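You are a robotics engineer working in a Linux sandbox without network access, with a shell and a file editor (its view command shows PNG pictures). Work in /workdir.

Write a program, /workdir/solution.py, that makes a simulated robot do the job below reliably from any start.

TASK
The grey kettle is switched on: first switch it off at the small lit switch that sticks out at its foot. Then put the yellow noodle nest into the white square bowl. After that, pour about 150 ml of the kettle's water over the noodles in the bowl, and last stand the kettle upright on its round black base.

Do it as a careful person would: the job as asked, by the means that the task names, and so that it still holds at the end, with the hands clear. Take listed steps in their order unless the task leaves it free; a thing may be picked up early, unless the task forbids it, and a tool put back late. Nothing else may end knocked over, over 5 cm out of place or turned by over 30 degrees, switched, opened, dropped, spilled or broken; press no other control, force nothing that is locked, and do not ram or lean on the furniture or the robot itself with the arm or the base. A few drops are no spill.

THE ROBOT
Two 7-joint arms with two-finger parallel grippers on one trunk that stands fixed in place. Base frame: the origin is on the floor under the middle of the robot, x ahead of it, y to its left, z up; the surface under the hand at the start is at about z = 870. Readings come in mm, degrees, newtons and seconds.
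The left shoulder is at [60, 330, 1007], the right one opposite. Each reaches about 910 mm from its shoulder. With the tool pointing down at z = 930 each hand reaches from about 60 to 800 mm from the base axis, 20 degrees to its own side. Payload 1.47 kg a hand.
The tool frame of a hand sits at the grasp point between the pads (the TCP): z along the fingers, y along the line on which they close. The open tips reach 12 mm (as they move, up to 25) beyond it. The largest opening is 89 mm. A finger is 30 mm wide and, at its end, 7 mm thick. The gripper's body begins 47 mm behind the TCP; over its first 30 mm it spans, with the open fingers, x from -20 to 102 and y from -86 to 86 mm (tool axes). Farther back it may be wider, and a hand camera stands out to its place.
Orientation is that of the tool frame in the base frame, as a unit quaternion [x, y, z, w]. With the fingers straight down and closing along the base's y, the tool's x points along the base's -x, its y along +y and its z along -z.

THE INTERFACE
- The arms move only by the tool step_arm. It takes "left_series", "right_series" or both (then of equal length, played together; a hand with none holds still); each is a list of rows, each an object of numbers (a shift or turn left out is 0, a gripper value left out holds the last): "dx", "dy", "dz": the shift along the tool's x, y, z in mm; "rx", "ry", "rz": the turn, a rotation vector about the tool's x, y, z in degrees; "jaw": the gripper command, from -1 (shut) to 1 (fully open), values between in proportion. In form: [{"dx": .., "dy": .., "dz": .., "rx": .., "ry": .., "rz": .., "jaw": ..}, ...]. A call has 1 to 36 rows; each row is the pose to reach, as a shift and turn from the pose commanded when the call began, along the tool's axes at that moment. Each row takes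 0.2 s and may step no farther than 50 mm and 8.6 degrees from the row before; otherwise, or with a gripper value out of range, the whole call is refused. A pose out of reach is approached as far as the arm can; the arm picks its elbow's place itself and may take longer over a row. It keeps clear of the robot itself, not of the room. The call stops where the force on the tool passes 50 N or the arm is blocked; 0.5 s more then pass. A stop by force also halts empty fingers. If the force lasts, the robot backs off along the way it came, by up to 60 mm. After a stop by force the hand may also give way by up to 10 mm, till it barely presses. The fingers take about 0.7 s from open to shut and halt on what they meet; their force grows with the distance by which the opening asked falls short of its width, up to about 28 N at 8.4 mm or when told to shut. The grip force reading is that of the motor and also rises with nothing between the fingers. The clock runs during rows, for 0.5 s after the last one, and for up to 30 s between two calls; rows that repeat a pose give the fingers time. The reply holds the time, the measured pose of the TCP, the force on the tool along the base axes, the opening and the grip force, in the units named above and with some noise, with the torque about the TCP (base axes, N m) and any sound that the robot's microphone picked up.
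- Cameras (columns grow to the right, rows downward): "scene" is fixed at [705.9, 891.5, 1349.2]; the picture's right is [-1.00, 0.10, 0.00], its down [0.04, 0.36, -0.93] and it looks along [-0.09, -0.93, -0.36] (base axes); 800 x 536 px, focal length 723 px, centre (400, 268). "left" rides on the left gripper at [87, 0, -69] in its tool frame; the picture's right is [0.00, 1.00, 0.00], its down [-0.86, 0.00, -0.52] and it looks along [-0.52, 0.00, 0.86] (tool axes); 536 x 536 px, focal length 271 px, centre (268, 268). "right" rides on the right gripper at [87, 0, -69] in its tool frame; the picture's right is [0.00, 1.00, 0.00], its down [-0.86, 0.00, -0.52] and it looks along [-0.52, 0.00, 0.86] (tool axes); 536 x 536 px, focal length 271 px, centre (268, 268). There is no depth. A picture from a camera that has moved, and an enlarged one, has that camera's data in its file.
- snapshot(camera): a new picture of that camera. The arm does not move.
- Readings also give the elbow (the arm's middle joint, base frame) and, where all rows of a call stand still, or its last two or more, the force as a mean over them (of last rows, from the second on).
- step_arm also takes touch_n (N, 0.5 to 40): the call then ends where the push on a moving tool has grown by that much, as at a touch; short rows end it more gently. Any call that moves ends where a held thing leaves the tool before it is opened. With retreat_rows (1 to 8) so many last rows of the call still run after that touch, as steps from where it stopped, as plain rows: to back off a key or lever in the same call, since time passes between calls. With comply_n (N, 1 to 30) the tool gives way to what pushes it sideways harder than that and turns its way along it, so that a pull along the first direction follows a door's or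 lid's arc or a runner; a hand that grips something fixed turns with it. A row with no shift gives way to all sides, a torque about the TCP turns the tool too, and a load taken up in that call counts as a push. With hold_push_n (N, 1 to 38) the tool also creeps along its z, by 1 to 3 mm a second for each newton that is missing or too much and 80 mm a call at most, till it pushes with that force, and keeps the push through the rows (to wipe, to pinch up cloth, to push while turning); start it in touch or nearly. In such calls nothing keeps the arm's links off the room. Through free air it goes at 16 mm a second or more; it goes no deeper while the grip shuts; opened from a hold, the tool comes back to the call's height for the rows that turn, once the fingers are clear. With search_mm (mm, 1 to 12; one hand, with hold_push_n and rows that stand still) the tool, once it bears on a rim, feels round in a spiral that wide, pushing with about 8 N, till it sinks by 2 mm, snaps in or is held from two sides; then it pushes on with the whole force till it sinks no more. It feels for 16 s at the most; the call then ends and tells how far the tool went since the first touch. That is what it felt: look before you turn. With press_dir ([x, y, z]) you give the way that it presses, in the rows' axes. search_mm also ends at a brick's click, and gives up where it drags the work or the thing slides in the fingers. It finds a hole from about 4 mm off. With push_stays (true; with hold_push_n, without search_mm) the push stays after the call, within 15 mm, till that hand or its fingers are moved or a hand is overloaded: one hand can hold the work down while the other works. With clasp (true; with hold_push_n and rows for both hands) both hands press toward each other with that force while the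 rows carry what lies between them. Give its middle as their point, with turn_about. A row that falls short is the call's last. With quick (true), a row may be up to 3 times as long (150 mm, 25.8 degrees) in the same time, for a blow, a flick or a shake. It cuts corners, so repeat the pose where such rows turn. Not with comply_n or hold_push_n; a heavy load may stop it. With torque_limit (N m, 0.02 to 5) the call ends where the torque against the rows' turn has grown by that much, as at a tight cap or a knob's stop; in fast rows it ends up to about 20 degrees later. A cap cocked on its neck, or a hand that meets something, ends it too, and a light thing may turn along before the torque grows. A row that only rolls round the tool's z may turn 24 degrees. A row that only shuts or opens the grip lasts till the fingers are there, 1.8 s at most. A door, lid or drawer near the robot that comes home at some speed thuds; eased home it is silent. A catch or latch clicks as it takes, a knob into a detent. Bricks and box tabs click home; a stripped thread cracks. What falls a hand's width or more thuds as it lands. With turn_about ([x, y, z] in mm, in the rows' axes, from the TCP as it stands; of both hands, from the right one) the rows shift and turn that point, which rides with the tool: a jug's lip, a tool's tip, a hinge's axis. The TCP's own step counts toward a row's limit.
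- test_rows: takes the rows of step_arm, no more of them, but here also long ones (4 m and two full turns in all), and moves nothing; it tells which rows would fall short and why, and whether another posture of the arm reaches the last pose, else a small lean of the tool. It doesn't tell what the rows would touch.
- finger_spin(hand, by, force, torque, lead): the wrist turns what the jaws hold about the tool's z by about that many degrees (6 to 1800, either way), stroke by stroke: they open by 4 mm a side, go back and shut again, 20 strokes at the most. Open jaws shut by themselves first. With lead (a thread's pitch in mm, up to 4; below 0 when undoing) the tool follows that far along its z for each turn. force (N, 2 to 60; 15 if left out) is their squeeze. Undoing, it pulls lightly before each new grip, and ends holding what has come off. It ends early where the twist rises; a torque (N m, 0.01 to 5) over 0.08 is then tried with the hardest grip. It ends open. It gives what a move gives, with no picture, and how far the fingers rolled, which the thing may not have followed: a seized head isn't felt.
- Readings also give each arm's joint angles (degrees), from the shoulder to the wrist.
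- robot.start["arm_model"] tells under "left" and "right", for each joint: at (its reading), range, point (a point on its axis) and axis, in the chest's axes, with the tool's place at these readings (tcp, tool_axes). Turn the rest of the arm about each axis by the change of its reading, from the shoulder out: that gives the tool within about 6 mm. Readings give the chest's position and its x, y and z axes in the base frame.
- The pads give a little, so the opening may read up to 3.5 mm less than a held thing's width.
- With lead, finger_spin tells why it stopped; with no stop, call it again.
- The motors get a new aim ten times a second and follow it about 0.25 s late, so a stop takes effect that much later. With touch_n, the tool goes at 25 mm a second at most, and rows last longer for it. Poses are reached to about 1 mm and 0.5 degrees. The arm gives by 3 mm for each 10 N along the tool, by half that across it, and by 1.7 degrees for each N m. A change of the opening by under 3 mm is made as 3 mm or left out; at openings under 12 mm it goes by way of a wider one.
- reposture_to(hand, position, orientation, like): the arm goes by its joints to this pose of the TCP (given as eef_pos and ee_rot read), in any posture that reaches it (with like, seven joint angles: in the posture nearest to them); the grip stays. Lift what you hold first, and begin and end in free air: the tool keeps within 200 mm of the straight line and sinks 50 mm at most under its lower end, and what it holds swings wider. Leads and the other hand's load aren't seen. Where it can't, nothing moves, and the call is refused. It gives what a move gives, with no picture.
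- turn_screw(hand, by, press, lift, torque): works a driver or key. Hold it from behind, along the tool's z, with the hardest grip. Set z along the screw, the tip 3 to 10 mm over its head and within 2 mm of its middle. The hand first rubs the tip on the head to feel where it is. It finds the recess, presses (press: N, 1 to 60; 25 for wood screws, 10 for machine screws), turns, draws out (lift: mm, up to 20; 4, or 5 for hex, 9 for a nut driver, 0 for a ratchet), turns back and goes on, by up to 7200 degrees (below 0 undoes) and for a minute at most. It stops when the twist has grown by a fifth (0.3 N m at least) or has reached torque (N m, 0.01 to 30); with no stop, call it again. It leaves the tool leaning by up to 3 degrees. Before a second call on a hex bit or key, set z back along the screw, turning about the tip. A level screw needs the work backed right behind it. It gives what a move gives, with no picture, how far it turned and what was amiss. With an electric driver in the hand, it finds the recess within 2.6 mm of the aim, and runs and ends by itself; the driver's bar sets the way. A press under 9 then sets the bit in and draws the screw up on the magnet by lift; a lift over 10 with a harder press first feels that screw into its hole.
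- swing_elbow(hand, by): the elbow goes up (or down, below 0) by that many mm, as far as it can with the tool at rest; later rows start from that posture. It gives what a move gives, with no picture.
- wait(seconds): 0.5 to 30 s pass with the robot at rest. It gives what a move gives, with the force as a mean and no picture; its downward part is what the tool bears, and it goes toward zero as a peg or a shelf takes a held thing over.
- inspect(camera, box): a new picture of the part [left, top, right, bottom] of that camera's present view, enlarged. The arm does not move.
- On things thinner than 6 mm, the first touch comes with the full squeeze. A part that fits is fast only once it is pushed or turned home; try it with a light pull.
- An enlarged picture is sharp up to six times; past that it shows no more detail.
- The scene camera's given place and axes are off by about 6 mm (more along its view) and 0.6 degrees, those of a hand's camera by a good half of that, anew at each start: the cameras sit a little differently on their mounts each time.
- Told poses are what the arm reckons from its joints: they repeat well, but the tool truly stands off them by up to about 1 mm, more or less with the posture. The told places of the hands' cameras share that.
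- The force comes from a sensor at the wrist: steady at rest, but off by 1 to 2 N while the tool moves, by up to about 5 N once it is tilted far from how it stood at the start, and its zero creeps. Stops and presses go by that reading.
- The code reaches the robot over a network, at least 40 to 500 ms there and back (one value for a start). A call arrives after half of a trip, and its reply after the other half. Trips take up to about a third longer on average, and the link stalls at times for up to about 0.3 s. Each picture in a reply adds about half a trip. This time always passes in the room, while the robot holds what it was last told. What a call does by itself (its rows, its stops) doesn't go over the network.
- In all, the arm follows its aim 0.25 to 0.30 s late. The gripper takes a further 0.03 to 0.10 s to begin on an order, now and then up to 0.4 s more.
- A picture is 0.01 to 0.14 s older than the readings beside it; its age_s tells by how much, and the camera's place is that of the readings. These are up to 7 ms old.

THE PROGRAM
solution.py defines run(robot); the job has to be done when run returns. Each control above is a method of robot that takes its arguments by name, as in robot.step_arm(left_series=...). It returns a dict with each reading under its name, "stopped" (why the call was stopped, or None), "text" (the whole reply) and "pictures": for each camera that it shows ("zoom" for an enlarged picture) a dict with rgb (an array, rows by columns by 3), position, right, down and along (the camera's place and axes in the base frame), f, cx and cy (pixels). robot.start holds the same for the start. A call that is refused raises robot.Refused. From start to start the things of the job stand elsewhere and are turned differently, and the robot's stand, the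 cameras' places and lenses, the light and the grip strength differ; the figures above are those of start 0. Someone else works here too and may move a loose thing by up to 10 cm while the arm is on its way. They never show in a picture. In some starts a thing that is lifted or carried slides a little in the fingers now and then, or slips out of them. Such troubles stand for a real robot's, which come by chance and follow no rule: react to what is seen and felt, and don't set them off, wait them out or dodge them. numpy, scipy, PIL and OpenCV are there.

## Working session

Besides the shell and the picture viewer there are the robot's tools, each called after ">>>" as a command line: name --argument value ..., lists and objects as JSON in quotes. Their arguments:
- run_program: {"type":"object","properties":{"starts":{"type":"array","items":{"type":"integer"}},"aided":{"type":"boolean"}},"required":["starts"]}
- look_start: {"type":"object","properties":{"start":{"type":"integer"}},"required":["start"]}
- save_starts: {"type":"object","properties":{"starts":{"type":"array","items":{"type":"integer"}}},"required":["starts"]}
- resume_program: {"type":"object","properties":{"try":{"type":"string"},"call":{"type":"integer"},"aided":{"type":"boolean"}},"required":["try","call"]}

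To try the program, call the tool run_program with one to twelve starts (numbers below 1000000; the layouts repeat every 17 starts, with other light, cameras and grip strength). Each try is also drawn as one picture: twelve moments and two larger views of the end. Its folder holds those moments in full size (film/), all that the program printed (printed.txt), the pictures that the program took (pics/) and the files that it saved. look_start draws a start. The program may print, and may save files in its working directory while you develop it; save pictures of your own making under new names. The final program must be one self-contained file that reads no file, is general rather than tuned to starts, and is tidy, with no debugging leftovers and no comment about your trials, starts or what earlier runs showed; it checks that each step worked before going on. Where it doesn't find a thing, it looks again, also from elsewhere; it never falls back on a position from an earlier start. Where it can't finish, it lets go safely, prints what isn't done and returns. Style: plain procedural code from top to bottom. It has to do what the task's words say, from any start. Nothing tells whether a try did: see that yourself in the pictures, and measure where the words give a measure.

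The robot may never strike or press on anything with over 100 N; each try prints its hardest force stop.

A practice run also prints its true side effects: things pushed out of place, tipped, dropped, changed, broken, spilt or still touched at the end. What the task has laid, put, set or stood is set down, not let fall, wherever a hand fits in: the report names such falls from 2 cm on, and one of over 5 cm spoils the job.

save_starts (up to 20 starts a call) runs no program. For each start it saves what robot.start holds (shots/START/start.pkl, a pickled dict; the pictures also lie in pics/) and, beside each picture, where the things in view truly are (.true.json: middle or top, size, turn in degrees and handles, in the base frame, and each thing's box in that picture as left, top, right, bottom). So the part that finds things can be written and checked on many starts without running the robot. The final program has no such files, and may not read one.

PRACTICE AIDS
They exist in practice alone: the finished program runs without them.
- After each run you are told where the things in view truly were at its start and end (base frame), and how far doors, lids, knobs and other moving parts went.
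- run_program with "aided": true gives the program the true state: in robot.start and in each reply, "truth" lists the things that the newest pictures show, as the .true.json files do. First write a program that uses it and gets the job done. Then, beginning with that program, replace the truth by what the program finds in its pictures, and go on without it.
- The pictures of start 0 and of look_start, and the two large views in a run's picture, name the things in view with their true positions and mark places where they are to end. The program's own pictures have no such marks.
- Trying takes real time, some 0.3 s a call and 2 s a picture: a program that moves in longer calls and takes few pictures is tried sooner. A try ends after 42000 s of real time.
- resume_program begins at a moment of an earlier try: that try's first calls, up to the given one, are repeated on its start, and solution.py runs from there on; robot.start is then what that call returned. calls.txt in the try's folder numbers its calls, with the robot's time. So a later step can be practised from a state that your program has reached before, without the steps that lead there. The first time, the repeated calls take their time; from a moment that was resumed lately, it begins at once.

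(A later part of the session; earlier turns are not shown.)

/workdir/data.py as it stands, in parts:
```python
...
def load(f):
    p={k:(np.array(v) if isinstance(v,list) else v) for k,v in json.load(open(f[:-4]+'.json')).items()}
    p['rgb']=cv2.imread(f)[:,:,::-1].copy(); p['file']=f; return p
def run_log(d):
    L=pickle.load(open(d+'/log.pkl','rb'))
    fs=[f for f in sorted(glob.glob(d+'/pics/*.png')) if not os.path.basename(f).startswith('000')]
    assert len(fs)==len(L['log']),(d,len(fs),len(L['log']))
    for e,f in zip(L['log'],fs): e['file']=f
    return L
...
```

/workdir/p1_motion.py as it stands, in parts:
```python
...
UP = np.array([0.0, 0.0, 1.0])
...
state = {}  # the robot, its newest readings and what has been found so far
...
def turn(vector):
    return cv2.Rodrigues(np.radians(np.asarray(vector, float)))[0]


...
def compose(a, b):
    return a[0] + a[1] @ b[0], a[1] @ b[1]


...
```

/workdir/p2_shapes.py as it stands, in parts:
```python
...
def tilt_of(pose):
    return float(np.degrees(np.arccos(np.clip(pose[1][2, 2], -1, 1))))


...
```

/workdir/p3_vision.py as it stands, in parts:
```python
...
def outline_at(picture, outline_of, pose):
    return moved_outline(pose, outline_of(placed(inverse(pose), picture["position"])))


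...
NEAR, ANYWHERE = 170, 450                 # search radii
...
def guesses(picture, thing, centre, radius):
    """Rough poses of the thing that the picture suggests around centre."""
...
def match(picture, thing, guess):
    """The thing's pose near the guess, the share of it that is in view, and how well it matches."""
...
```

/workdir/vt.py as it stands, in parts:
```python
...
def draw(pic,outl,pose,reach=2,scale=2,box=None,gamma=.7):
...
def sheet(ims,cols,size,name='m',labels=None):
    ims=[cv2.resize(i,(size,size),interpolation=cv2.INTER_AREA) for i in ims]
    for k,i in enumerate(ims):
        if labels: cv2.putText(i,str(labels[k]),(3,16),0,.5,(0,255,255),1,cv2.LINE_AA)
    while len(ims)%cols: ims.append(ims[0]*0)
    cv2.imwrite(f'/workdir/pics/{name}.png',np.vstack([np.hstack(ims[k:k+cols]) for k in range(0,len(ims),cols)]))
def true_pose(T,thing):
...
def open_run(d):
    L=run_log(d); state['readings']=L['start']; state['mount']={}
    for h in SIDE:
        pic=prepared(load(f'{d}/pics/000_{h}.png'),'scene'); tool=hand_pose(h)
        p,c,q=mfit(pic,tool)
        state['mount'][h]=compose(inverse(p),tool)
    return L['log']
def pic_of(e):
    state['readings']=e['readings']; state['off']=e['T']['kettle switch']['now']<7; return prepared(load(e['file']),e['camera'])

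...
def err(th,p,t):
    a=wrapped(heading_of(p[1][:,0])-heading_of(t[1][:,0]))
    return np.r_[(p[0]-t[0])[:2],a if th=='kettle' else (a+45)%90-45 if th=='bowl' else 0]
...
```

>>> run_program --starts '[112,113,114,115,116,117,118,119,120,121,122,124]' --aided true

```text
start 112: the program ran to its end; ended at 207 s after 116 calls; force stops 0; side effects: none; picture: runs/028_start112/film.png
truly, at the start (base frame, mm): kettle switch middle [764.0, -57.0, 899.0], turned to 14.0 degrees (shut 0.0, open 14.0); noodle nest middle [348.0, 64.0, 884.0], turned 148.0 degrees; square bowl middle [644.0, -59.0, 904.0], turned -62.0 degrees; kettle middle [860.0, -33.0, 984.0], turned -90.0 degrees; dish cloth middle [333.0, -244.0, 885.0], its own corners [[401.0, -131.0, 871.0], [404.0, -280.0, 874.0], [295.0, -337.0, 872.0], [184.0, -202.0, 866.0]], 40% lying open; kitchen scale tare button middle [484.0, 155.0, 889.0], slid to -0.0 (shut 0.0, open 2.0); kitchen scale middle [570.0, 210.0, 879.0], turned -90.0 degrees
truly, at the end (base frame, mm): kettle switch middle [765.0, -59.0, 908.0], turned to 0.0 degrees (shut 0.0, open 14.0); noodle nest middle [639.0, -56.0, 889.0], turned 87.0 degrees; square bowl middle [643.0, -58.0, 904.0], turned -57.0 degrees; kettle middle [861.0, -35.0, 984.0], turned -90.0 degrees; measuring jug middle [350.0, 685.0, 942.0], turned -90.0 degrees; tongs middle [575.0, 514.0, 885.0], turned -90.0 degrees; dish cloth middle [333.0, -244.0, 885.0], its own corners [[401.0, -131.0, 871.0], [404.0, -280.0, 874.0], [295.0, -337.0, 872.0], [184.0, -202.0, 866.0]], 40% lying open
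truly, parts that move: kettle switch turns from 0 (shut) to 14 (open) degrees: 14 at the start, 0 to 14 on the way, 0 at the end; kitchen scale tare button slides from 0 (shut) to 2 (open) mm: -0 at the start, -0 to -0 on the way, -0 at the end; kettle lid turns from 0 (shut) to 82 (open) degrees: -0 at the start, -0 to -0 on the way, -0 at the end; water valve turns from 0 (shut) to 90 (open) degrees: 90 at the start, 90 to 90 on the way, 90 at the end
Done.
cpu 12.2

start 113: the program ran to its end; ended at 217 s after 97 calls; force stops 0; side effects: none; picture: runs/028_start113/film.png
truly, at the start (base frame, mm): kettle switch middle [764.0, -7.0, 899.0], turned to 14.0 degrees (shut 0.0, open 14.0); noodle nest middle [383.0, 101.0, 884.0], turned 29.0 degrees; square bowl middle [503.0, -62.0, 904.0], turned 173.0 degrees; kettle middle [860.0, 16.0, 984.0], turned -90.0 degrees; dish cloth middle [332.0, -194.0, 885.0], its own corners [[401.0, -81.0, 871.0], [404.0, -230.0, 874.0], [295.0, -287.0, 872.0], [184.0, -152.0, 866.0]], 40% lying open; kitchen scale tare button middle [484.0, 205.0, 889.0], slid to -0.0 (shut 0.0, open 2.0); kitchen scale middle [570.0, 260.0, 879.0], turned -90.0 degrees
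truly, at the end (base frame, mm): kettle switch middle [765.0, -11.0, 908.0], turned to 0.0 degrees (shut 0.0, open 14.0); noodle nest middle [502.0, -59.0, 889.0], turned 12.0 degrees; square bowl middle [503.0, -62.0, 904.0], turned 173.0 degrees; kettle middle [861.0, 15.0, 984.0], turned -89.0 degrees; measuring jug middle [350.0, 735.0, 942.0], turned -90.0 degrees; tongs middle [575.0, 564.0, 885.0], turned -90.0 degrees; dish cloth middle [332.0, -194.0, 885.0], its own corners [[401.0, -81.0, 871.0], [404.0, -230.0, 874.0], [295.0, -287.0, 872.0], [184.0, -152.0, 866.0]], 40% lying open; kitchen scale tare button middle [484.0, 205.0, 889.0], slid to -0.0 (shut 0.0, open 2.0)
truly, parts that move: kettle switch turns from 0 (shut) to 14 (open) degrees: 14 at the start, 0 to 14 on the way, 0 at the end; kitchen scale tare button slides from 0 (shut) to 2 (open) mm: -0 at the start, -0 to -0 on the way, -0 at the end; kettle lid turns from 0 (shut) to 82 (open) degrees: -0 at the start, -0 to -0 on the way, -0 at the end; water valve turns from 0 (shut) to 90 (open) degrees: 90 at the start, 90 to 90 on the way, 90 at the end
Done.
cpu 11.3

start 114: the program ran to its end; ended at 216 s after 134 calls; force stops 0; side effects: none; picture: runs/028_start114/film.png
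truly, at the start (base frame, mm): kettle switch middle [764.0, -107.0, 899.0], turned to 14.0 degrees (shut 0.0, open 14.0); noodle nest middle [239.0, 129.0, 884.0], turned -179.0 degrees; square bowl middle [622.0, -159.0, 904.0], turned 60.0 degrees; kettle middle [860.0, -83.0, 984.0], turned -90.0 degrees; kitchen scale tare button middle [484.0, 105.0, 889.0], slid to -0.0 (shut 0.0, open 2.0); dish cloth middle [333.0, -294.0, 885.0], its own corners [[401.0, -181.0, 871.0], [404.0, -330.0, 874.0], [295.0, -387.0, 872.0], [184.0, -252.0, 866.0]], 40% lying open
truly, at the end (base frame, mm): kettle switch middle [764.0, -108.0, 908.0], turned to 0.0 degrees (shut 0.0, open 14.0); noodle nest middle [618.0, -161.0, 889.0], turned 145.0 degrees; square bowl middle [623.0, -158.0, 904.0], turned 72.0 degrees; kettle middle [861.0, -84.0, 984.0], turned -90.0 degrees; dish cloth middle [333.0, -294.0, 885.0], its own corners [[401.0, -181.0, 871.0], [404.0, -330.0, 874.0], [295.0, -387.0, 872.0], [184.0, -252.0, 866.0]], 40% lying open
truly, parts that move: kettle switch turns from 0 (shut) to 14 (open) degrees: 14 at the start, 0 to 14 on the way, 0 at the end; kitchen scale tare button slides from 0 (shut) to 2 (open) mm: -0 at the start, -0 to -0 on the way, -0 at the end; kettle lid turns from 0 (shut) to 82 (open) degrees: -0 at the start, -0 to -0 on the way, -0 at the end; water valve turns from 0 (shut) to 90 (open) degrees: 90 at the start, 90 to 90 on the way, 90 at the end
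Done.
cpu 14.8

start 115: the program ran to its end; ended at 158 s after 87 calls; force stops 0; side effects: none; picture: runs/028_start115/film.png
truly, at the start (base frame, mm): kettle switch middle [764.0, -57.0, 899.0], turned to 14.0 degrees (shut 0.0, open 14.0); noodle nest middle [328.0, 94.0, 884.0], turned 80.0 degrees; square bowl middle [586.0, -6.0, 904.0], turned -34.0 degrees; kettle middle [860.0, -34.0, 984.0], turned -90.0 degrees; kitchen scale tare button middle [484.0, 155.0, 889.0], slid to -0.0 (shut 0.0, open 2.0); dish cloth middle [332.0, -244.0, 885.0], its own corners [[401.0, -131.0, 871.0], [404.0, -280.0, 874.0], [295.0, -337.0, 872.0], [184.0, -202.0, 866.0]], 40% lying open; kitchen scale middle [570.0, 210.0, 879.0], turned -90.0 degrees
truly, at the end (base frame, mm): kettle switch middle [764.0, -58.0, 908.0], turned to 0.0 degrees (shut 0.0, open 14.0); noodle nest middle [583.0, -8.0, 889.0], turned 132.0 degrees; square bowl middle [586.0, -6.0, 904.0], turned -34.0 degrees; kettle middle [861.0, -35.0, 984.0], turned -91.0 degrees; measuring jug middle [350.0, 685.0, 942.0], turned -90.0 degrees; tongs middle [575.0, 514.0, 885.0], turned -90.0 degrees; dish cloth middle [332.0, -244.0, 885.0], its own corners [[401.0, -131.0, 871.0], [404.0, -280.0, 874.0], [295.0, -337.0, 872.0], [184.0, -202.0, 866.0]], 40% lying open
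truly, parts that move: kettle switch turns from 0 (shut) to 14 (open) degrees: 14 at the start, 0 to 14 on the way, 0 at the end; kitchen scale tare button slides from 0 (shut) to 2 (open) mm: -0 at the start, -0 to -0 on the way, -0 at the end; kettle lid turns from 0 (shut) to 82 (open) degrees: -0 at the start, -0 to -0 on the way, -0 at the end; dial turns from 0 (shut) to 355 (open) degrees: 0 at the start, 0 to 0 on the way, 0 at the end; water valve turns from 0 (shut) to 90 (open) degrees: 90 at the start, 90 to 90 on the way, 90 at the end
Done.
cpu 9.6

start 116: the program ran to its end; ended at 167 s after 91 calls; force stops 0; side effects: none; picture: runs/028_start116/film.png
truly, at the start (base frame, mm): kettle switch middle [764.0, -57.0, 899.0], turned to 14.0 degrees (shut 0.0, open 14.0); noodle nest middle [341.0, 151.0, 884.0], turned 164.0 degrees; square bowl middle [539.0, 48.0, 904.0], turned -90.0 degrees; kettle middle [860.0, -34.0, 984.0], turned -90.0 degrees; dish cloth middle [332.0, -244.0, 885.0], its own corners [[401.0, -131.0, 871.0], [404.0, -280.0, 874.0], [295.0, -337.0, 872.0], [184.0, -202.0, 866.0]], 40% lying open; kitchen scale tare button middle [484.0, 155.0, 889.0], slid to -0.0 (shut 0.0, open 2.0); kitchen scale middle [570.0, 210.0, 879.0], turned -90.0 degrees
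truly, at the end (base frame, mm): kettle switch middle [764.0, -59.0, 908.0], turned to 0.0 degrees (shut 0.0, open 14.0); noodle nest middle [538.0, 52.0, 889.0], turned 151.0 degrees; square bowl middle [539.0, 48.0, 904.0], turned -90.0 degrees; kettle middle [861.0, -34.0, 984.0], turned -90.0 degrees; dish cloth middle [332.0, -244.0, 885.0], its own corners [[401.0, -131.0, 871.0], [404.0, -280.0, 874.0], [295.0, -337.0, 872.0], [184.0, -202.0, 866.0]], 40% lying open
truly, parts that move: kettle switch turns from 0 (shut) to 14 (open) degrees: 14 at the start, 0 to 14 on the way, 0 at the end; kitchen scale tare button slides from 0 (shut) to 2 (open) mm: -0 at the start, -0 to -0 on the way, -0 at the end; kettle lid turns from 0 (shut) to 82 (open) degrees: -0 at the start, -0 to -0 on the way, -0 at the end; dial turns from 0 (shut) to 355 (open) degrees: 0 at the start, 0 to 0 on the way, 0 at the end; water valve turns from 0 (shut) to 90 (open) degrees: 90 at the start, 90 to 90 on the way, 90 at the end
Done.
cpu 9.7

start 117: the program ran to its end; ended at 166 s after 97 calls; force stops 0; side effects: none; picture: runs/028_start117/film.png
truly, at the start (base frame, mm): kettle switch middle [764.0, -7.0, 899.0], turned to 14.0 degrees (shut 0.0, open 14.0); noodle nest middle [543.0, 104.0, 884.0], turned 139.0 degrees; square bowl middle [519.0, -151.0, 904.0], turned 12.0 degrees; kettle middle [860.0, 16.0, 984.0], turned -90.0 degrees; dish cloth middle [332.0, -194.0, 885.0], its own corners [[401.0, -81.0, 871.0], [404.0, -230.0, 874.0], [295.0, -287.0, 872.0], [184.0, -152.0, 866.0]], 40% lying open; kitchen scale tare button middle [484.0, 205.0, 889.0], slid to -0.0 (shut 0.0, open 2.0); kitchen scale middle [570.0, 260.0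, 879.0], turned -90.0 degrees
truly, at the end (base frame, mm): kettle switch middle [762.0, -7.0, 908.0], turned to 0.0 degrees (shut 0.0, open 14.0); noodle nest middle [517.0, -155.0, 889.0], turned 155.0 degrees; square bowl middle [519.0, -151.0, 904.0], turned 12.0 degrees; kettle middle [858.0, 17.0, 984.0], turned -90.0 degrees; measuring jug middle [350.0, 735.0, 942.0], turned -90.0 degrees; dish cloth middle [332.0, -194.0, 885.0], its own corners [[401.0, -81.0, 871.0], [404.0, -230.0, 874.0], [295.0, -287.0, 872.0], [184.0, -152.0, 866.0]], 40% lying open
truly, parts that move: kettle switch turns from 0 (shut) to 14 (open) degrees: 14 at the start, 0 to 14 on the way, 0 at the end; kitchen scale tare button slides from 0 (shut) to 2 (open) mm: -0 at the start, -0 to -0 on the way, -0 at the end; kettle lid turns from 0 (shut) to 82 (open) degrees: -0 at the start, -0 to -0 on the way, -0 at the end; water valve turns from 0 (shut) to 90 (open) degrees: 90 at the start, 90 to 90 on the way, 90 at the end
Done.
cpu 15.0

start 118: the program ran to its end; ended at 18 s after 7 calls; force stops 0; side effects: none; picture: runs/028_start118/film.png
truly, at the start (base frame, mm): kettle switch middle [764.0, -107.0, 899.0], turned to 14.0 degrees (shut 0.0, open 14.0); noodle nest middle [274.0, 333.0, 884.0], turned 156.0 degrees; square bowl middle [528.0, -36.0, 904.0], turned 155.0 degrees; kettle middle [860.0, -84.0, 984.0], turned -90.0 degrees; kitchen scale tare button middle [484.0, 105.0, 889.0], slid to -0.0 (shut 0.0, open 2.0); dish cloth middle [332.0, -294.0, 885.0], its own corners [[401.0, -181.0, 871.0], [404.0, -330.0, 874.0], [295.0, -387.0, 872.0], [184.0, -252.0, 866.0]], 40% lying open; kitchen scale middle [570.0, 160.0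, 879.0], turned -90.0 degrees
truly, at the end (base frame, mm): kettle switch middle [764.0, -107.0, 899.0], turned to 14.0 degrees (shut 0.0, open 14.0); noodle nest middle [274.0, 333.0, 884.0], turned 156.0 degrees; square bowl middle [528.0, -36.0, 904.0], turned 155.0 degrees; kettle middle [860.0, -84.0, 984.0], turned -90.0 degrees; measuring jug middle [350.0, 635.0, 942.0], turned -90.0 degrees; dish cloth middle [332.0, -294.0, 885.0], its own corners [[401.0, -181.0, 871.0], [404.0, -330.0, 874.0], [295.0, -387.0, 872.0], [184.0, -252.0, 866.0]], 40% lying open; tongs middle [575.0, 464.0, 885.0], turned -90.0 degrees; tumbler middle [330.0, 850.0, 916.0], turned -90.0 degrees; used plate middle [562.0, 780.0, 881.0], turned -90.0 degrees
truly, parts that move: kettle switch turns from 0 (shut) to 14 (open) degrees: 14 at the start, 14 to 14 on the way, 14 at the end; kitchen scale tare button slides from 0 (shut) to 2 (open) mm: -0 at the start, -0 to -0 on the way, -0 at the end; kettle lid turns from 0 (shut) to 82 (open) degrees: -0 at the start, -0 to -0 on the way, -0 at the end
Stopped: the switch is out of reach.
Not done: switch the kettle off, put the nest into the bowl, lift the kettle, pour the water.
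cpu 4.9

start 119: the program ran to its end; ended at 182 s after 92 calls; force stops 0; side effects: none; picture: runs/028_start119/film.png
truly, at the start (base frame, mm): kettle switch middle [814.0, -107.0, 899.0], turned to 14.0 degrees (shut 0.0, open 14.0); noodle nest middle [443.0, 294.0, 884.0], turned 33.0 degrees; square bowl middle [602.0, -63.0, 904.0], turned 5.0 degrees; kettle middle [910.0, -84.0, 984.0], turned -90.0 degrees; dish cloth middle [382.0, -294.0, 885.0], its own corners [[451.0, -181.0, 871.0], [454.0, -330.0, 874.0], [345.0, -387.0, 872.0], [234.0, -252.0, 866.0]], 40% lying open; kitchen scale tare button middle [534.0, 105.0, 889.0], slid to -0.0 (shut 0.0, open 2.0); kitchen scale middle [620.0, 160.0, 879.0], turned -90.0 degrees
truly, at the end (base frame, mm): kettle switch middle [812.0, -109.0, 908.0], turned to 0.0 degrees (shut 0.0, open 14.0); noodle nest middle [600.0, -62.0, 889.0], turned -2.0 degrees; square bowl middle [601.0, -63.0, 904.0], turned 5.0 degrees; kettle middle [909.0, -85.0, 984.0], turned -90.0 degrees; dish cloth middle [382.0, -294.0, 885.0], its own corners [[451.0, -181.0, 871.0], [454.0, -330.0, 874.0], [345.0, -387.0, 872.0], [234.0, -252.0, 866.0]], 40% lying open; tongs middle [625.0, 464.0, 885.0], turned -90.0 degrees
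truly, parts that move: kettle switch turns from 0 (shut) to 14 (open) degrees: 14 at the start, 0 to 14 on the way, 0 at the end; kitchen scale tare button slides from 0 (shut) to 2 (open) mm: -0 at the start, -0 to -0 on the way, -0 at the end; kettle lid turns from 0 (shut) to 82 (open) degrees: -0 at the start, -0 to -0 on the way, -0 at the end; water valve turns from 0 (shut) to 90 (open) degrees: 90 at the start, 90 to 90 on the way, 90 at the end
Done.
cpu 11.2

start 120: the program ran to its end; ended at 174 s after 95 calls; force stops 0; side effects: none; picture: runs/028_start120/film.png
truly, at the start (base frame, mm): kettle switch middle [814.0, -107.0, 899.0], turned to 14.0 degrees (shut 0.0, open 14.0); noodle nest middle [334.0, 357.0, 884.0], turned -137.0 degrees; square bowl middle [613.0, -20.0, 904.0], turned 168.0 degrees; kettle middle [910.0, -84.0, 984.0], turned -90.0 degrees; kitchen scale tare button middle [534.0, 105.0, 889.0], slid to -0.0 (shut 0.0, open 2.0); dish cloth middle [382.0, -294.0, 885.0], its own corners [[451.0, -181.0, 871.0], [454.0, -330.0, 874.0], [345.0, -387.0, 872.0], [234.0, -252.0, 866.0]], 40% lying open; kitchen scale middle [620.0, 160.0, 879.0], turned -90.0 degrees
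truly, at the end (base frame, mm): kettle switch middle [814.0, -110.0, 908.0], turned to 0.0 degrees (shut 0.0, open 14.0); noodle nest middle [610.0, -16.0, 889.0], turned 160.0 degrees; square bowl middle [613.0, -20.0, 904.0], turned 168.0 degrees; kettle middle [910.0, -84.0, 984.0], turned -89.0 degrees; measuring jug middle [400.0, 635.0, 942.0], turned -90.0 degrees; dish cloth middle [382.0, -294.0, 885.0], its own corners [[451.0, -181.0, 871.0], [454.0, -330.0, 874.0], [345.0, -387.0, 872.0], [234.0, -252.0, 866.0]], 40% lying open; tongs middle [625.0, 464.0, 885.0], turned -90.0 degrees
truly, parts that move: kettle switch turns from 0 (shut) to 14 (open) degrees: 14 at the start, 0 to 14 on the way, 0 at the end; kitchen scale tare button slides from 0 (shut) to 2 (open) mm: -0 at the start, -0 to -0 on the way, -0 at the end; kettle lid turns from 0 (shut) to 82 (open) degrees: -0 at the start, -0 to -0 on the way, -0 at the end; dial turns from 0 (shut) to 355 (open) degrees: 0 at the start, 0 to 0 on the way, 0 at the end; water valve turns from 0 (shut) to 90 (open) degrees: 90 at the start, 90 to 90 on the way, 90 at the end
Done.
cpu 10.7

start 121: the program ran to its end; ended at 240 s after 115 calls; force stops 0; side effects: none; picture: runs/028_start121/film.png
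truly, at the start (base frame, mm): kettle switch middle [764.0, -57.0, 899.0], turned to 14.0 degrees (shut 0.0, open 14.0); noodle nest middle [344.0, 252.0, 884.0], turned -33.0 degrees; square bowl middle [606.0, -128.0, 904.0], turned 115.0 degrees; kettle middle [860.0, -34.0, 984.0], turned -90.0 degrees; kitchen scale tare button middle [484.0, 155.0, 889.0], slid to -0.0 (shut 0.0, open 2.0); kitchen scale middle [570.0, 210.0, 879.0], turned -90.0 degrees; dish cloth middle [332.0, -244.0, 885.0], its own corners [[401.0, -131.0, 871.0], [404.0, -280.0, 874.0], [295.0, -337.0, 872.0], [184.0, -202.0, 866.0]], 40% lying open
truly, at the end (base frame, mm): kettle switch middle [763.0, -58.0, 908.0], turned to 0.0 degrees (shut 0.0, open 14.0); noodle nest middle [601.0, -128.0, 889.0], turned -43.0 degrees; square bowl middle [603.0, -129.0, 904.0], turned 101.0 degrees; kettle middle [860.0, -35.0, 984.0], turned -90.0 degrees; measuring jug middle [350.0, 685.0, 942.0], turned -90.0 degrees; tongs middle [575.0, 514.0, 885.0], turned -90.0 degrees; dish cloth middle [332.0, -244.0, 885.0], its own corners [[401.0, -131.0, 871.0], [404.0, -280.0, 874.0], [295.0, -337.0, 872.0], [184.0, -202.0, 866.0]], 40% lying open
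truly, parts that move: kettle switch turns from 0 (shut) to 14 (open) degrees: 14 at the start, 0 to 14 on the way, 0 at the end; kitchen scale tare button slides from 0 (shut) to 2 (open) mm: -0 at the start, -0 to -0 on the way, -0 at the end; kettle lid turns from 0 (shut) to 82 (open) degrees: -0 at the start, -0 to -0 on the way, -0 at the end; water valve turns from 0 (shut) to 90 (open) degrees: 90 at the start, 90 to 90 on the way, 90 at the end
Done.
cpu 12.8

start 122: the program ran to its end; ended at 186 s after 117 calls; force stops 0; side effects: none; picture: runs/028_start122/film.png
truly, at the start (base frame, mm): kettle switch middle [764.0, -157.0, 899.0], turned to 14.0 degrees (shut 0.0, open 14.0); noodle nest middle [376.0, 50.0, 884.0], turned -86.0 degrees; square bowl middle [460.0, -82.0, 904.0], turned 170.0 degrees; kettle middle [860.0, -134.0, 984.0], turned -90.0 degrees; dish cloth middle [332.0, -344.0, 885.0], its own corners [[401.0, -231.0, 871.0], [404.0, -380.0, 874.0], [295.0, -437.0, 872.0], [184.0, -302.0, 866.0]], 40% lying open; kitchen scale tare button middle [484.0, 55.0, 889.0], slid to -0.0 (shut 0.0, open 2.0)
truly, at the end (base frame, mm): kettle switch middle [767.0, -160.0, 908.0], turned to 0.0 degrees (shut 0.0, open 14.0); noodle nest middle [459.0, -79.0, 889.0], turned -155.0 degrees; square bowl middle [460.0, -82.0, 904.0], turned 170.0 degrees; kettle middle [863.0, -136.0, 984.0], turned -90.0 degrees; measuring jug middle [350.0, 585.0, 942.0], turned -90.0 degrees; dish cloth middle [332.0, -344.0, 885.0], its own corners [[401.0, -231.0, 871.0], [404.0, -380.0, 874.0], [295.0, -437.0, 872.0], [184.0, -302.0, 866.0]], 40% lying open; tongs middle [575.0, 414.0, 885.0], turned -90.0 degrees
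truly, parts that move: kettle switch turns from 0 (shut) to 14 (open) degrees: 14 at the start, 0 to 14 on the way, 0 at the end; kitchen scale tare button slides from 0 (shut) to 2 (open) mm: -0 at the start, -0 to -0 on the way, -0 at the end; kettle lid turns from 0 (shut) to 82 (open) degrees: -0 at the start, -0 to -0 on the way, -0 at the end; water valve turns from 0 (shut) to 90 (open) degrees: 90 at the start, 90 to 90 on the way, 90 at the end
Done.
cpu 11.0

start 124: the program ran to its end; ended at 191 s after 111 calls; force stops 0; side effects: none; picture: runs/028_start124/film.png
truly, at the start (base frame, mm): kettle switch middle [764.0, -57.0, 899.0], turned to 14.0 degrees (shut 0.0, open 14.0); noodle nest middle [474.0, 370.0, 884.0], turned -163.0 degrees; square bowl middle [590.0, -140.0, 904.0], turned -139.0 degrees; kettle middle [860.0, -33.0, 984.0], turned -90.0 degrees; dish cloth middle [333.0, -244.0, 885.0], its own corners [[401.0, -131.0, 871.0], [404.0, -280.0, 874.0], [295.0, -337.0, 872.0], [184.0, -202.0, 866.0]], 40% lying open; kitchen scale tare button middle [484.0, 155.0, 889.0], slid to -0.0 (shut 0.0, open 2.0); kitchen scale middle [570.0, 210.0, 879.0], turned -90.0 degrees
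truly, at the end (base frame, mm): kettle switch middle [765.0, -58.0, 908.0], turned to 0.0 degrees (shut 0.0, open 14.0); noodle nest middle [583.0, -134.0, 889.0], turned 177.0 degrees; square bowl middle [585.0, -135.0, 904.0], turned -147.0 degrees; kettle middle [862.0, -35.0, 984.0], turned -91.0 degrees; measuring jug middle [350.0, 685.0, 942.0], turned -90.0 degrees; tongs middle [575.0, 514.0, 885.0], turned -90.0 degrees; dish cloth middle [333.0, -244.0, 885.0], its own corners [[401.0, -131.0, 871.0], [404.0, -280.0, 874.0], [295.0, -337.0, 872.0], [184.0, -202.0, 866.0]], 40% lying open
truly, parts that move: kettle switch turns from 0 (shut) to 14 (open) degrees: 14 at the start, 0 to 14 on the way, 0 at the end; kitchen scale tare button slides from 0 (shut) to 2 (open) mm: -0 at the start, -0 to -0 on the way, -0 at the end; kettle lid turns from 0 (shut) to 82 (open) degrees: -0 at the start, -0 to -0 on the way, -0 at the end; dial turns from 0 (shut) to 355 (open) degrees: 0 at the start, 0 to 0 on the way, 0 at the end; water valve turns from 0 (shut) to 90 (open) degrees: 90 at the start, 90 to 90 on the way, 90 at the end
Done.
cpu 13.9
```

```bash
cd /workdir && cat runs/028_start118/dev.txt | cut -c1-220; ls runs/028_start118/pics; python3 summ3.py 028 | cut -c1-200
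```

```text
      SPOT kettle True [852. -64.] err [ -7.9 -11.5  -0.1] 1.00/0.03 1.00/0.71* 1.00/0.70* 1.00/0.27
      SPOT bowl True [525. -45.] err [-3.4 -8.9 -0.8] 1.00/0.00 1.00/0.94* 1.00/0.50 1.00/0.23
      SPOT nest True [276. 331.] err [ 1.8 -2.5  0. ] 0.00/0.00 1.00/1.00* 1.00/1.00* 1.00/1.00*
  1   7.5 [13] swing<travel<go_to_view r p=[ 584.8 -128.5 1129.5] F=[ 2.4  0.1 -0.2] T=[ 0 17  6] gap=88.7/0 q=0,-15,17,134,-25,1,31
  2 snapshot right ['view', 'overlook']
      SPOT kettle True [860. -48.] err [ -0.    4.6 152.8] 1.00/0.16 1.00/0.65* 1.00/0.37 1.00/0.80*
      SPOT bowl False [525. -45.] err [-3.4 -8.9 -0.8] 0.34/0.52* 0.34/1.00 0.34/0.78 0.69/0.00
  3  12.3 [20] swing<park<overlook l p=[ 339.7  520.  1169.7] F=[ 0.  -0.2 -0.1] T=[ 3 -2  1] gap=88.7/0 q=-35,-44,-2,129,4,71,-11
  4 snapshot scene ['view', 'overlook']
      SPOT bowl True [525. -45.] err [-3.4 -8.9 -0.8] 1.00/0.94*
  5  15.6 [24] swing<travel<go_to_view r p=[ 354.  -260.  1130.1] F=[ 1.  -0.6  0. ] T=[ 5  9 15] gap=88.7/0 q=11,-69,-20,158,34,54,-66
  6 snapshot right ['view', 'overlook']
      SPOT bowl True [525. -36.] err [-2.6  0.4  0.4] 1.00/1.00*
  7  18.1 [28] swing<park<clear_hand r p=[ 340.2 -519.8 1170.3] F=[ 1.4  0.5 -0.4] T=[-8 17 -6] gap=88.7/0 q=-34,-44,-2,129,3,71,-11
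000_left.json
000_left.png
000_right.json
000_right.png
000_scene.json
000_scene.png
003_right.json
003_right.png
005_scene.json
005_scene.png
007_right.json
007_right.png
start112 t 207.3 n 116 click 45.5 grips 1 lifts 1 griperr 7 [2. 3. 1. 0. 1. 2.] spoterr 14 bowl@23.4 bowl@65.6 0 [-6.  3.  7.] Done. | 
start113 t 216.5 n 97 click 41.6 grips 1 lifts 1 griperr 8 [1. 2. 5. 1. 1. 1.] spoterr 18 0 [-3. -5. -2.] Done. | 
start114 t 216.2 n 133 click 41.3 grips 2 lifts 1 griperr 8 [2. 3. 2. 0. 1. 2.] spoterr 8 bowl@22.3 bowl@61.5 0 [-4. -2. -1.] Done. | 
        55  92.0 [134] follow<move<rise_clear r p=[ 314.8  119.7 1029.2] gap=58.5/0 stopped in row 9 (right hand): the held thing left the tool; the commanded pose is now the measured one
       REFUSED reposture_to it found no way there; nothing moved
start115 t 157.7 n 87 click 23.9 grips 1 lifts 1 griperr 7 [3. 2. 2. 1. 1. 0.] spoterr 6 0 [-4.  5.  3.] Done. | 
start116 t 167.1 n 91 click 27.3 grips 1 lifts 1 griperr 7 [2. 2. 4. 0. 1. 2.] spoterr 5 0 [-4.  2.  7.] Done. | 
start117 t 165.5 n 97 click 29.1 grips 1 lifts 1 griperr 8 [3. 2. 3. 1. 1. 1.] spoterr 15 0 [-3. -1. -1.] Done. | 
start118 t 18.1 n 7 click grips 0 lifts 0 griperr 1 [0. 0. 0. 0. 0. 0.] spoterr 10 Stopped: the switch is out of reach. | Not done: switch the kettle off, put the nest into the bowl, lift the kettle, 
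start119 t 181.4 n 92 click 23.9 grips 1 lifts 1 griperr 8 [2. 1. 3. 1. 0. 1.] spoterr 3 0 [-3. -2. -1.] Done. | 
start120 t 174.3 n 95 click 30.3 grips 1 lifts 1 griperr 8 [2. 2. 3. 1. 0. 1.] spoterr 4 0 [-2. -6. -2.] Done. | 
start121 t 240.3 n 115 click 47.0 grips 1 lifts 1 griperr 8 [2. 2. 1. 0. 1. 2.] spoterr 3 bowl@24.5 bowl@70.0 0 [-6.  0. -3.] Done. | 
start122 t 185.8 n 117 click 32.3 grips 2 lifts 1 griperr 8 [1. 4. 4. 1. 1. 2.] spoterr 15 0 [-3. -5. -1.] Done. | 
        37  60.1 [89] follow<move<rise_clear l p=[ 415.4  126.2 1030.3] gap=58.8/0 stopped in row 9 (left hand): the held thing left the tool; the commanded pose is now the measured one
start124 t 191.3 n 111 click 40.9 grips 1 lifts 1 griperr 7 [2. 1. 2. 0. 1. 2.] spoterr 5 bowl@20.0 bowl@56.8 bowl@94.1 0 [-0.  4.  4.] Done. | 
```

```bash
cd /workdir && cat vt.py data.py; sed -n 1,40p w31.py
```

```text
import sys,os,glob,pickle,json
exec(open('/workdir/p1_motion.py').read()); exec(open('/workdir/p2_shapes.py').read()); exec(open('/workdir/'+os.environ.get('V','p3_vision.py')).read())
from data import load,run_log,hp
np.set_printoptions(precision=1,suppress=True,linewidth=200)
state['mount']={}
def start(n):
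    st=pickle.load(open(f'/workdir/shots/{n}/start.pkl','rb')); state['readings']=st; state['mount']={}; return st
def draw(pic,outl,pose,reach=2,scale=2,box=None,gamma=.7):
    im=(255*(pic['rgb'][:,:,::-1]/255.)**gamma).astype(np.uint8); im[pic['open']<.5]//=2
    im=cv2.resize(im,None,fx=scale,fy=scale,interpolation=cv2.INTER_CUBIC)
    P,T,N,F=edges_near(pic,outline_at(pic,outl,pose),reach); px=project(pic,P)
    for p,t,f in zip(px,T,F):
        ok=f and np.linalg.norm(p-t)<1.2
        cv2.circle(im,tuple(int(v) for v in (p+.5)*scale*16),20,(0,255,0) if ok else (0,0,255),-1,cv2.LINE_AA,4)
    if box=='auto' and len(px):
        c=(px.min(0)+px.max(0))/2*scale; r=np.ptp(px,axis=0).max()*scale*.62+10
        im=cv2.getRectSubPix(im,(int(2*r),int(2*r)),tuple(map(float,c)))
    return im
def sheet(ims,cols,size,name='m',labels=None):
    ims=[cv2.resize(i,(size,size),interpolation=cv2.INTER_AREA) for i in ims]
    for k,i in enumerate(ims):
        if labels: cv2.putText(i,str(labels[k]),(3,16),0,.5,(0,255,255),1,cv2.LINE_AA)
    while len(ims)%cols: ims.append(ims[0]*0)
    cv2.imwrite(f'/workdir/pics/{name}.png',np.vstack([np.hstack(ims[k:k+cols]) for k in range(0,len(ims),cols)]))
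def true_pose(T,thing):
    if thing == "kettle":
        k, s = T["kettle"], T["kettle switch"]
        A = [[31.5, 0, 98], [125.3, 0, 113], [36.5, -63.2, 22]]
        B = [k["centre"], k["handles"][0], s["pivot"]]
        if "kettle lid" in T:
            A += [[60, 0, 195]]; B += [T["kettle lid"]["pivot"]]
        A, B = np.array(A), np.array(B, float)
        R = Rotation.align_vectors(np.r_[B - B.mean(0), [np.array(s["axis"]) * 80]], np.r_[A - A.mean(0), [[69.3, 40, 0]]])[0].as_matrix()
        if k["tilt"] == 0 and k["foot_top_z"][0] < SEAT + 2:
            return at_height(np.array(k["centre"]) - 31.5 * toward(k["yaw"]), SEAT), turn(UP * k["yaw"])
        return B.mean(0) - R @ A.mean(0) - [1.0, 0.7, 1.7], R
    t = T[{"bowl": "square bowl", "nest": "noodle nest", "base": "kettle base" if "kettle base" in T else "kettle"}[thing]]
    c = np.array(t["centre"]) - (31.5 * toward(t["yaw"]) if t["name"] == "kettle" else 0)
    return at_height(c, TABLE), turn(UP * t["yaw"])
def mfit(pic,tool): return max((fit(pic,finger_outline,shifted(tool,tool[1]@o),[8,8,8,0,0,0],(20,12,6,3,2)) for o in itertools.product((0,-6,6),(0,-5,5),(0,-7,7,-14,14))),key=lambda f:f[2])
def open_run(d):
    L=run_log(d); state['readings']=L['start']; state['mount']={}
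    for h in SIDE:
        pic=prepared(load(f'{d}/pics/000_{h}.png'),'scene'); tool=hand_pose(h)
        p,c,q=mfit(pic,tool)
        state['mount'][h]=compose(inverse(p),tool)
    return L['log']
def pic_of(e):
    state['readings']=e['readings']; state['off']=e['T']['kettle switch']['now']<7; return prepared(load(e['file']),e['camera'])

def calibrated_start(n):
    st=start(n)
    for h in SIDE:
        tool=hand_pose(h); p,c,q=fit(prepared(st['pictures'][h],'scene'),finger_outline,tool,[8,8,8,0,0,0],(20,12,6,3,2)); state['mount'][h]=compose(inverse(p),tool)
    return st

OUT=dict(kettle=kettle_outline,bowl=bowl_outline,nest=nest_outline,base=base_outline)
def err(th,p,t):
    a=wrapped(heading_of(p[1][:,0])-heading_of(t[1][:,0]))
    return np.r_[(p[0]-t[0])[:2],a if th=='kettle' else (a+45)%90-45 if th=='bowl' else 0]
def wrapped(a): return (a+180)%360-180
import pickle,glob,json,cv2,numpy as np,os
from scipy.spatial.transform import Rotation
def load(f):
    p={k:(np.array(v) if isinstance(v,list) else v) for k,v in json.load(open(f[:-4]+'.json')).items()}
    p['rgb']=cv2.imread(f)[:,:,::-1].copy(); p['file']=f; return p
def run_log(d):
    L=pickle.load(open(d+'/log.pkl','rb'))
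    fs=[f for f in sorted(glob.glob(d+'/pics/*.png')) if not os.path.basename(f).startswith('000')]
    assert len(fs)==len(L['log']),(d,len(fs),len(L['log']))
    for e,f in zip(L['log'],fs): e['file']=f
    return L
def hp(r,h): return np.array(r[h+'_eef_pos']),Rotation.from_quat(r[h+'_ee_rot']).as_matrix()
exec(open('vt.py').read())
ims=[];lab=[]
for a in sys.argv[1:]:
    d,h=a.split(':'); d='runs/'+d
    L=run_log(d); state['readings']=L['start']; state['mount']={}
    pic=prepared(load(f'{d}/pics/000_{h}.png'),'scene'); tool=hand_pose(h)
    F=[fit(pic,finger_outline,compose(tool,(np.array([x,0,z]),np.eye(3))),[8,8,8,0,0,0],(20,12,6,3,2)) for x in (0,-6,6) for z in (0,-7,7)]
    for p,c,q in (F[0],max(F,key=lambda f:f[2])):
        ims.append(draw(pic,finger_outline,p,box='auto',scale=3,gamma=.5)); lab.append(f"{a} {compose(inverse(p),tool)[0]} {q:.2f}")
sheet(ims,4,480,'m',lab)
```

```bash
cd /workdir && cat > w32.py <<'EOF'
exec(open('vt.py').read())
L=open_run('runs/028_start118')
print(state['mount'])
e=L[0]; pic=pic_of(e); t=true_pose(e['T'],'kettle'); old=e['belief']['kettle']
ims=[];lab=[]
for g in [old,t]+guesses(pic,'kettle',old[0],NEAR):
    p,s,q=match(pic,'kettle',g); print(err('kettle',g,t),err('kettle',p,t),s,q, tilt_of(p), p[0][2])
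    ims.append(draw(pic,kettle_outline,p,box='auto',scale=3,gamma=.5)); lab.append(f"{err('kettle',p,t)} {q:.2f}")
ims.append(draw(pic,kettle_outline,t,scale=2,gamma=.5)); lab.append('true')
sheet(ims,3,520,'m',lab)
EOF
python3 w32.py
```

```text
{'left': (array([3.9, 2.7, 0.6]), array([[1., 0., 0.],
       [0., 1., 0.],
       [0., 0., 1.]])), 'right': (array([-1.1,  3.4,  2. ]), array([[1., 0., 0.],
       [0., 1., 0.],
       [0., 0., 1.]]))}
[ -7.9 -11.5  -0.1] [-3.9 -8.2  1.7] 1.0 0.15846994535519127 0.24669733493185092 887.7704200988627
[0. 0. 0.] [-0.4  4.3  0.8] 1.0 0.6521739130434783 0.25906963489356727 886.3552623614104
[-0.4  3.8  0. ] [-0.4  4.5  0.7] 1.0 0.6467391304347826 0.3355630932301059 886.346217346266
[-18.    1.8  12. ] [-18.7  -0.3  13.4] 1.0 0.36813186813186816 0.2539717365747148 886.8977949555475
[  6.1  14.  150. ] [ -0.    4.6 152.8] 1.0 0.8018867924528302 0.3760184462159238 885.9741308709578
```

View /workdir/pics/m.png

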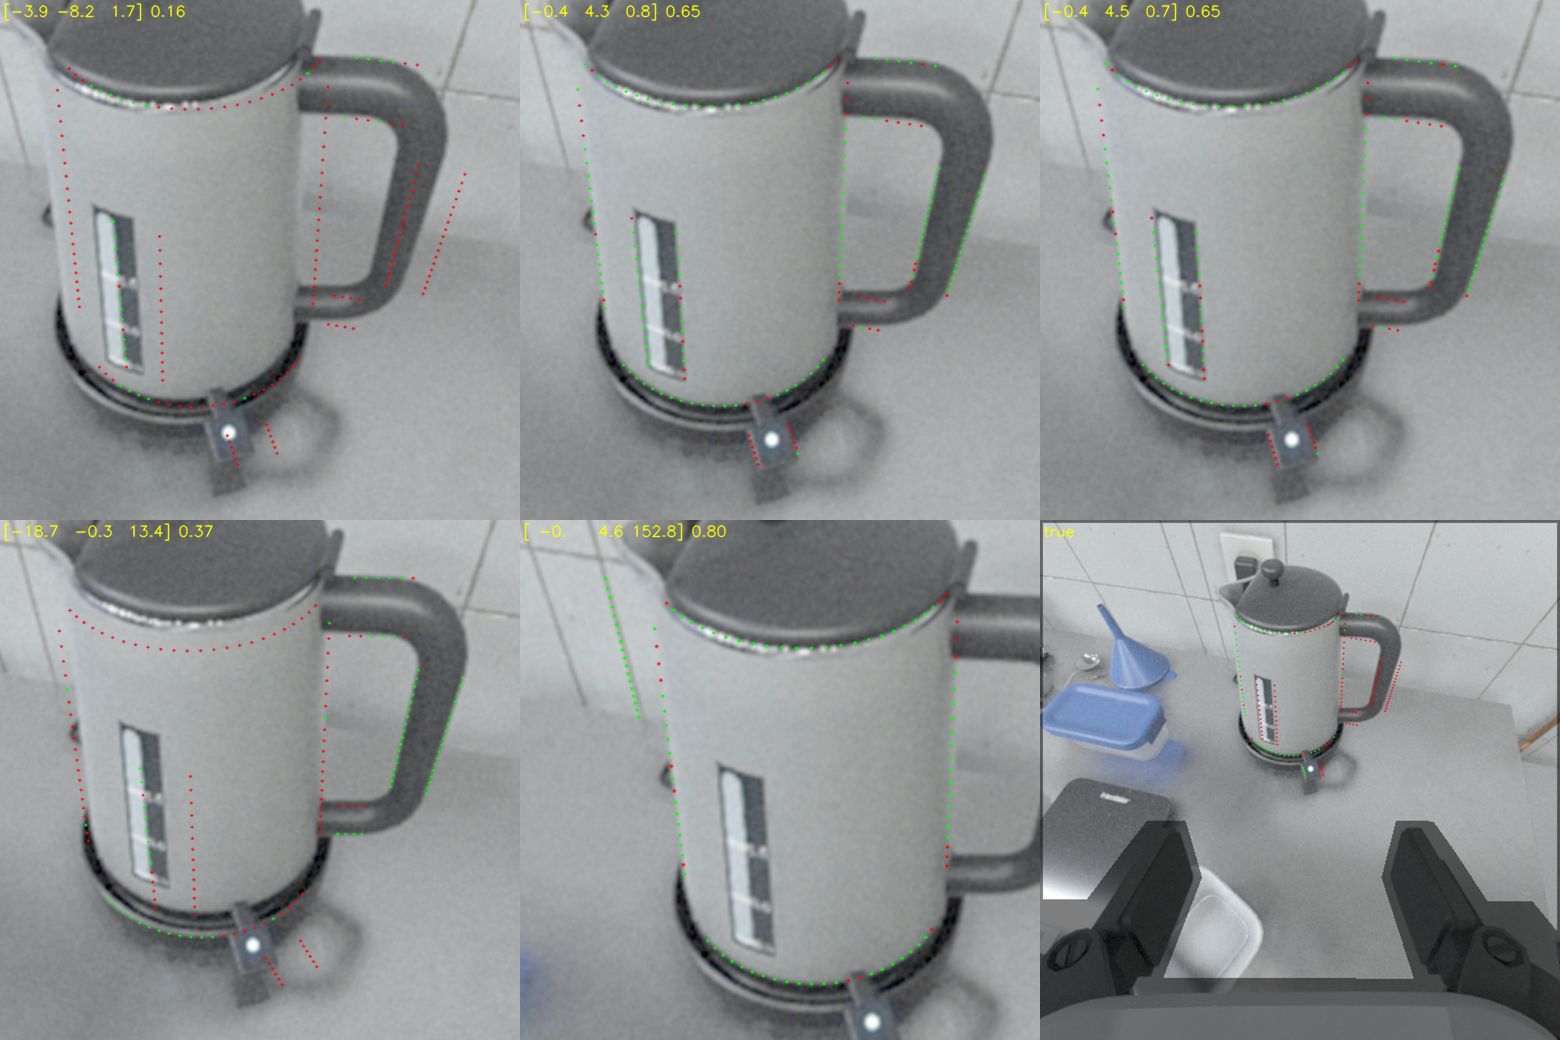

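```bash
cd /workdir && cat > w33.py <<'EOF'
exec(open('vt.py').read())
from multiprocessing import Pool
cv2.setNumThreads(1)
def one(d):
    out=[]
    try: L=open_run(d)
    except Exception as ex: return out
    T0=L[0]['T']
    L0=run_log(d)
    items=[dict(file=d+'/pics/000_scene.png',camera='scene',who=['x','survey'],T=T0,held=None,readings=L0['start'])]+L
    for e in items:
        if e['held'] is not None or 'kettle' not in e['T'] or e['who'][1]=='close_view' or e['who'][0]=='close_view': continue
        pic=pic_of(e); t=true_pose(e['T'],'kettle')
        if e['camera']=='scene':
            c=[match(pic,'kettle',g) for g in guesses(pic,'kettle',t[0],60)]
            c=[x for x in c if abs(err('kettle',x[0],t)[2])<15]
            if not c: print('noscene',e['file']); continue
            t=max(c,key=lambda x:x[2])[0]
        if (t[0]-pic['position'])@pic['along']<0: continue
        p,s,q=match(pic,'kettle',t)
        if s<0.5: continue
        n=len(outline_at(pic,kettle_outline,p)); F=[]
        for h in range(20,341,10):
            p2,s2,q2=match(pic,'kettle',compose(p,(np.zeros(3),turn(UP*h))))
            if abs(err('kettle',p2,t)[2])>15: F.append((len(outline_at(pic,kettle_outline,p2)),s2,q2,err('kettle',p2,t)[2]))
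        out.append((e['file'],e['camera'],e['who'][1],(n,s,q),np.array(F)))
    return out
ds=sorted(glob.glob('runs/02[678]_*'))
with Pool(2) as P: R=sum(P.map(one,ds),[])
pickle.dump(R,open('w33.pkl','wb')); print(len(R))
EOF
time OMP_NUM_THREADS=1 OPENBLAS_NUM_THREADS=1 python3 w33.py
cat > w34.py <<'EOF'
import pickle,numpy as np,collections
np.set_printoptions(precision=2,suppress=True)
R=pickle.load(open('w33.pkl','rb'))
rules={'old':lambda n,s,q:(q-.3)*np.sqrt(s),'sqrt':lambda n,s,q:(q-.3)*np.sqrt(s*n/184),'lin':lambda n,s,q:(q-.3)*s*n/184,'lin.2':lambda n,s,q:(q-.2)*s*n/184,'count':lambda n,s,q:q*s*n/184,
 'floor':lambda n,s,q:(q*np.minimum(1,n/170)-.3)*np.sqrt(s)}
G=collections.defaultdict(list)
for r in R: G[r[1],r[2]].append(r)
for k,v in G.items():
    print(k,len(v),'n',np.percentile([r[3][0] for r in v],[0,50,100]),'q',np.percentile([r[3][2] for r in v],[0,10,50]),'count',np.percentile([r[3][0]*r[3][2] for r in v],[0,10,50]),'false count max',max((r[4][:,0]*r[4][:,2]).max() for r in v))
    for name,f in rules.items():
        m=np.array([f(*r[3])-f(r[4][:,0],r[4][:,1],r[4][:,2]).max() for r in v]); print('    ',name,(m<0).sum(),np.percentile(m,[0,5,50]))
EOF
python3 w34.py
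```

```text
noscene runs/026_start91/pics/000_scene.png
noscene runs/026_start98/pics/000_scene.png
noscene runs/028_start119/pics/000_scene.png
noscene runs/026_start94/pics/005_scene.png
noscene runs/028_start114/pics/000_scene.png
325
('scene', 'survey') 32 n [121.  164.5 195. ] q [0.52 0.58 0.64] count [ 63.    89.52 105.5 ] false count max 110.00000000000001
     old 28 [-0.2  -0.17 -0.09]
     sqrt 16 [-0.08 -0.07  0.  ]
     lin 3 [-0.05 -0.02  0.06]
     lin.2 4 [-0.05 -0.02  0.07]
     count 6 [-0.05 -0.03  0.08]
     floor 4 [-0.05 -0.03  0.09]
('right', 'view') 247 n [136. 175. 193.] q [0.34 0.61 0.72] count [ 61.1   88.66 126.  ] false count max 112.17948717948718
     old 214 [-0.24 -0.17 -0.07]
     sqrt 44 [-0.14 -0.05  0.06]
     lin 5 [-0.05  0.03  0.13]
     lin.2 4 [-0.02  0.06  0.16]
     count 2 [-0.02  0.08  0.18]
     floor 5 [-0.06  0.04  0.18]
('scene', 'view') 11 n [121. 180. 195.] q [0.48 0.57 0.65] count [ 58.52  91.   109.41] false count max 98.65060240963855
     old 10 [-0.13 -0.12 -0.08]
     sqrt 4 [-0.08 -0.06  0.02]
     lin 1 [-0.04 -0.02  0.08]
     lin.2 1 [-0.04 -0.01  0.12]
     count 2 [-0.06 -0.04  0.15]
     floor 2 [-0.07 -0.04  0.12]
('left', 'view') 35 n [143. 151. 171.] q [0.59 0.67 0.74] count [ 89.41 103.4  113.  ] false count max 104.85185185185185
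     old 33 [-0.17 -0.14 -0.05]
     sqrt 4 [-0.06 -0.03  0.05]
     lin 0 [0.01 0.04 0.12]
     lin.2 0 [0.03 0.07 0.14]
     count 1 [-0.    0.07  0.12]
     floor 0 [0.03 0.09 0.14]
real	1m36.063s
user	2m53.891s
sys	0m1.426s
```

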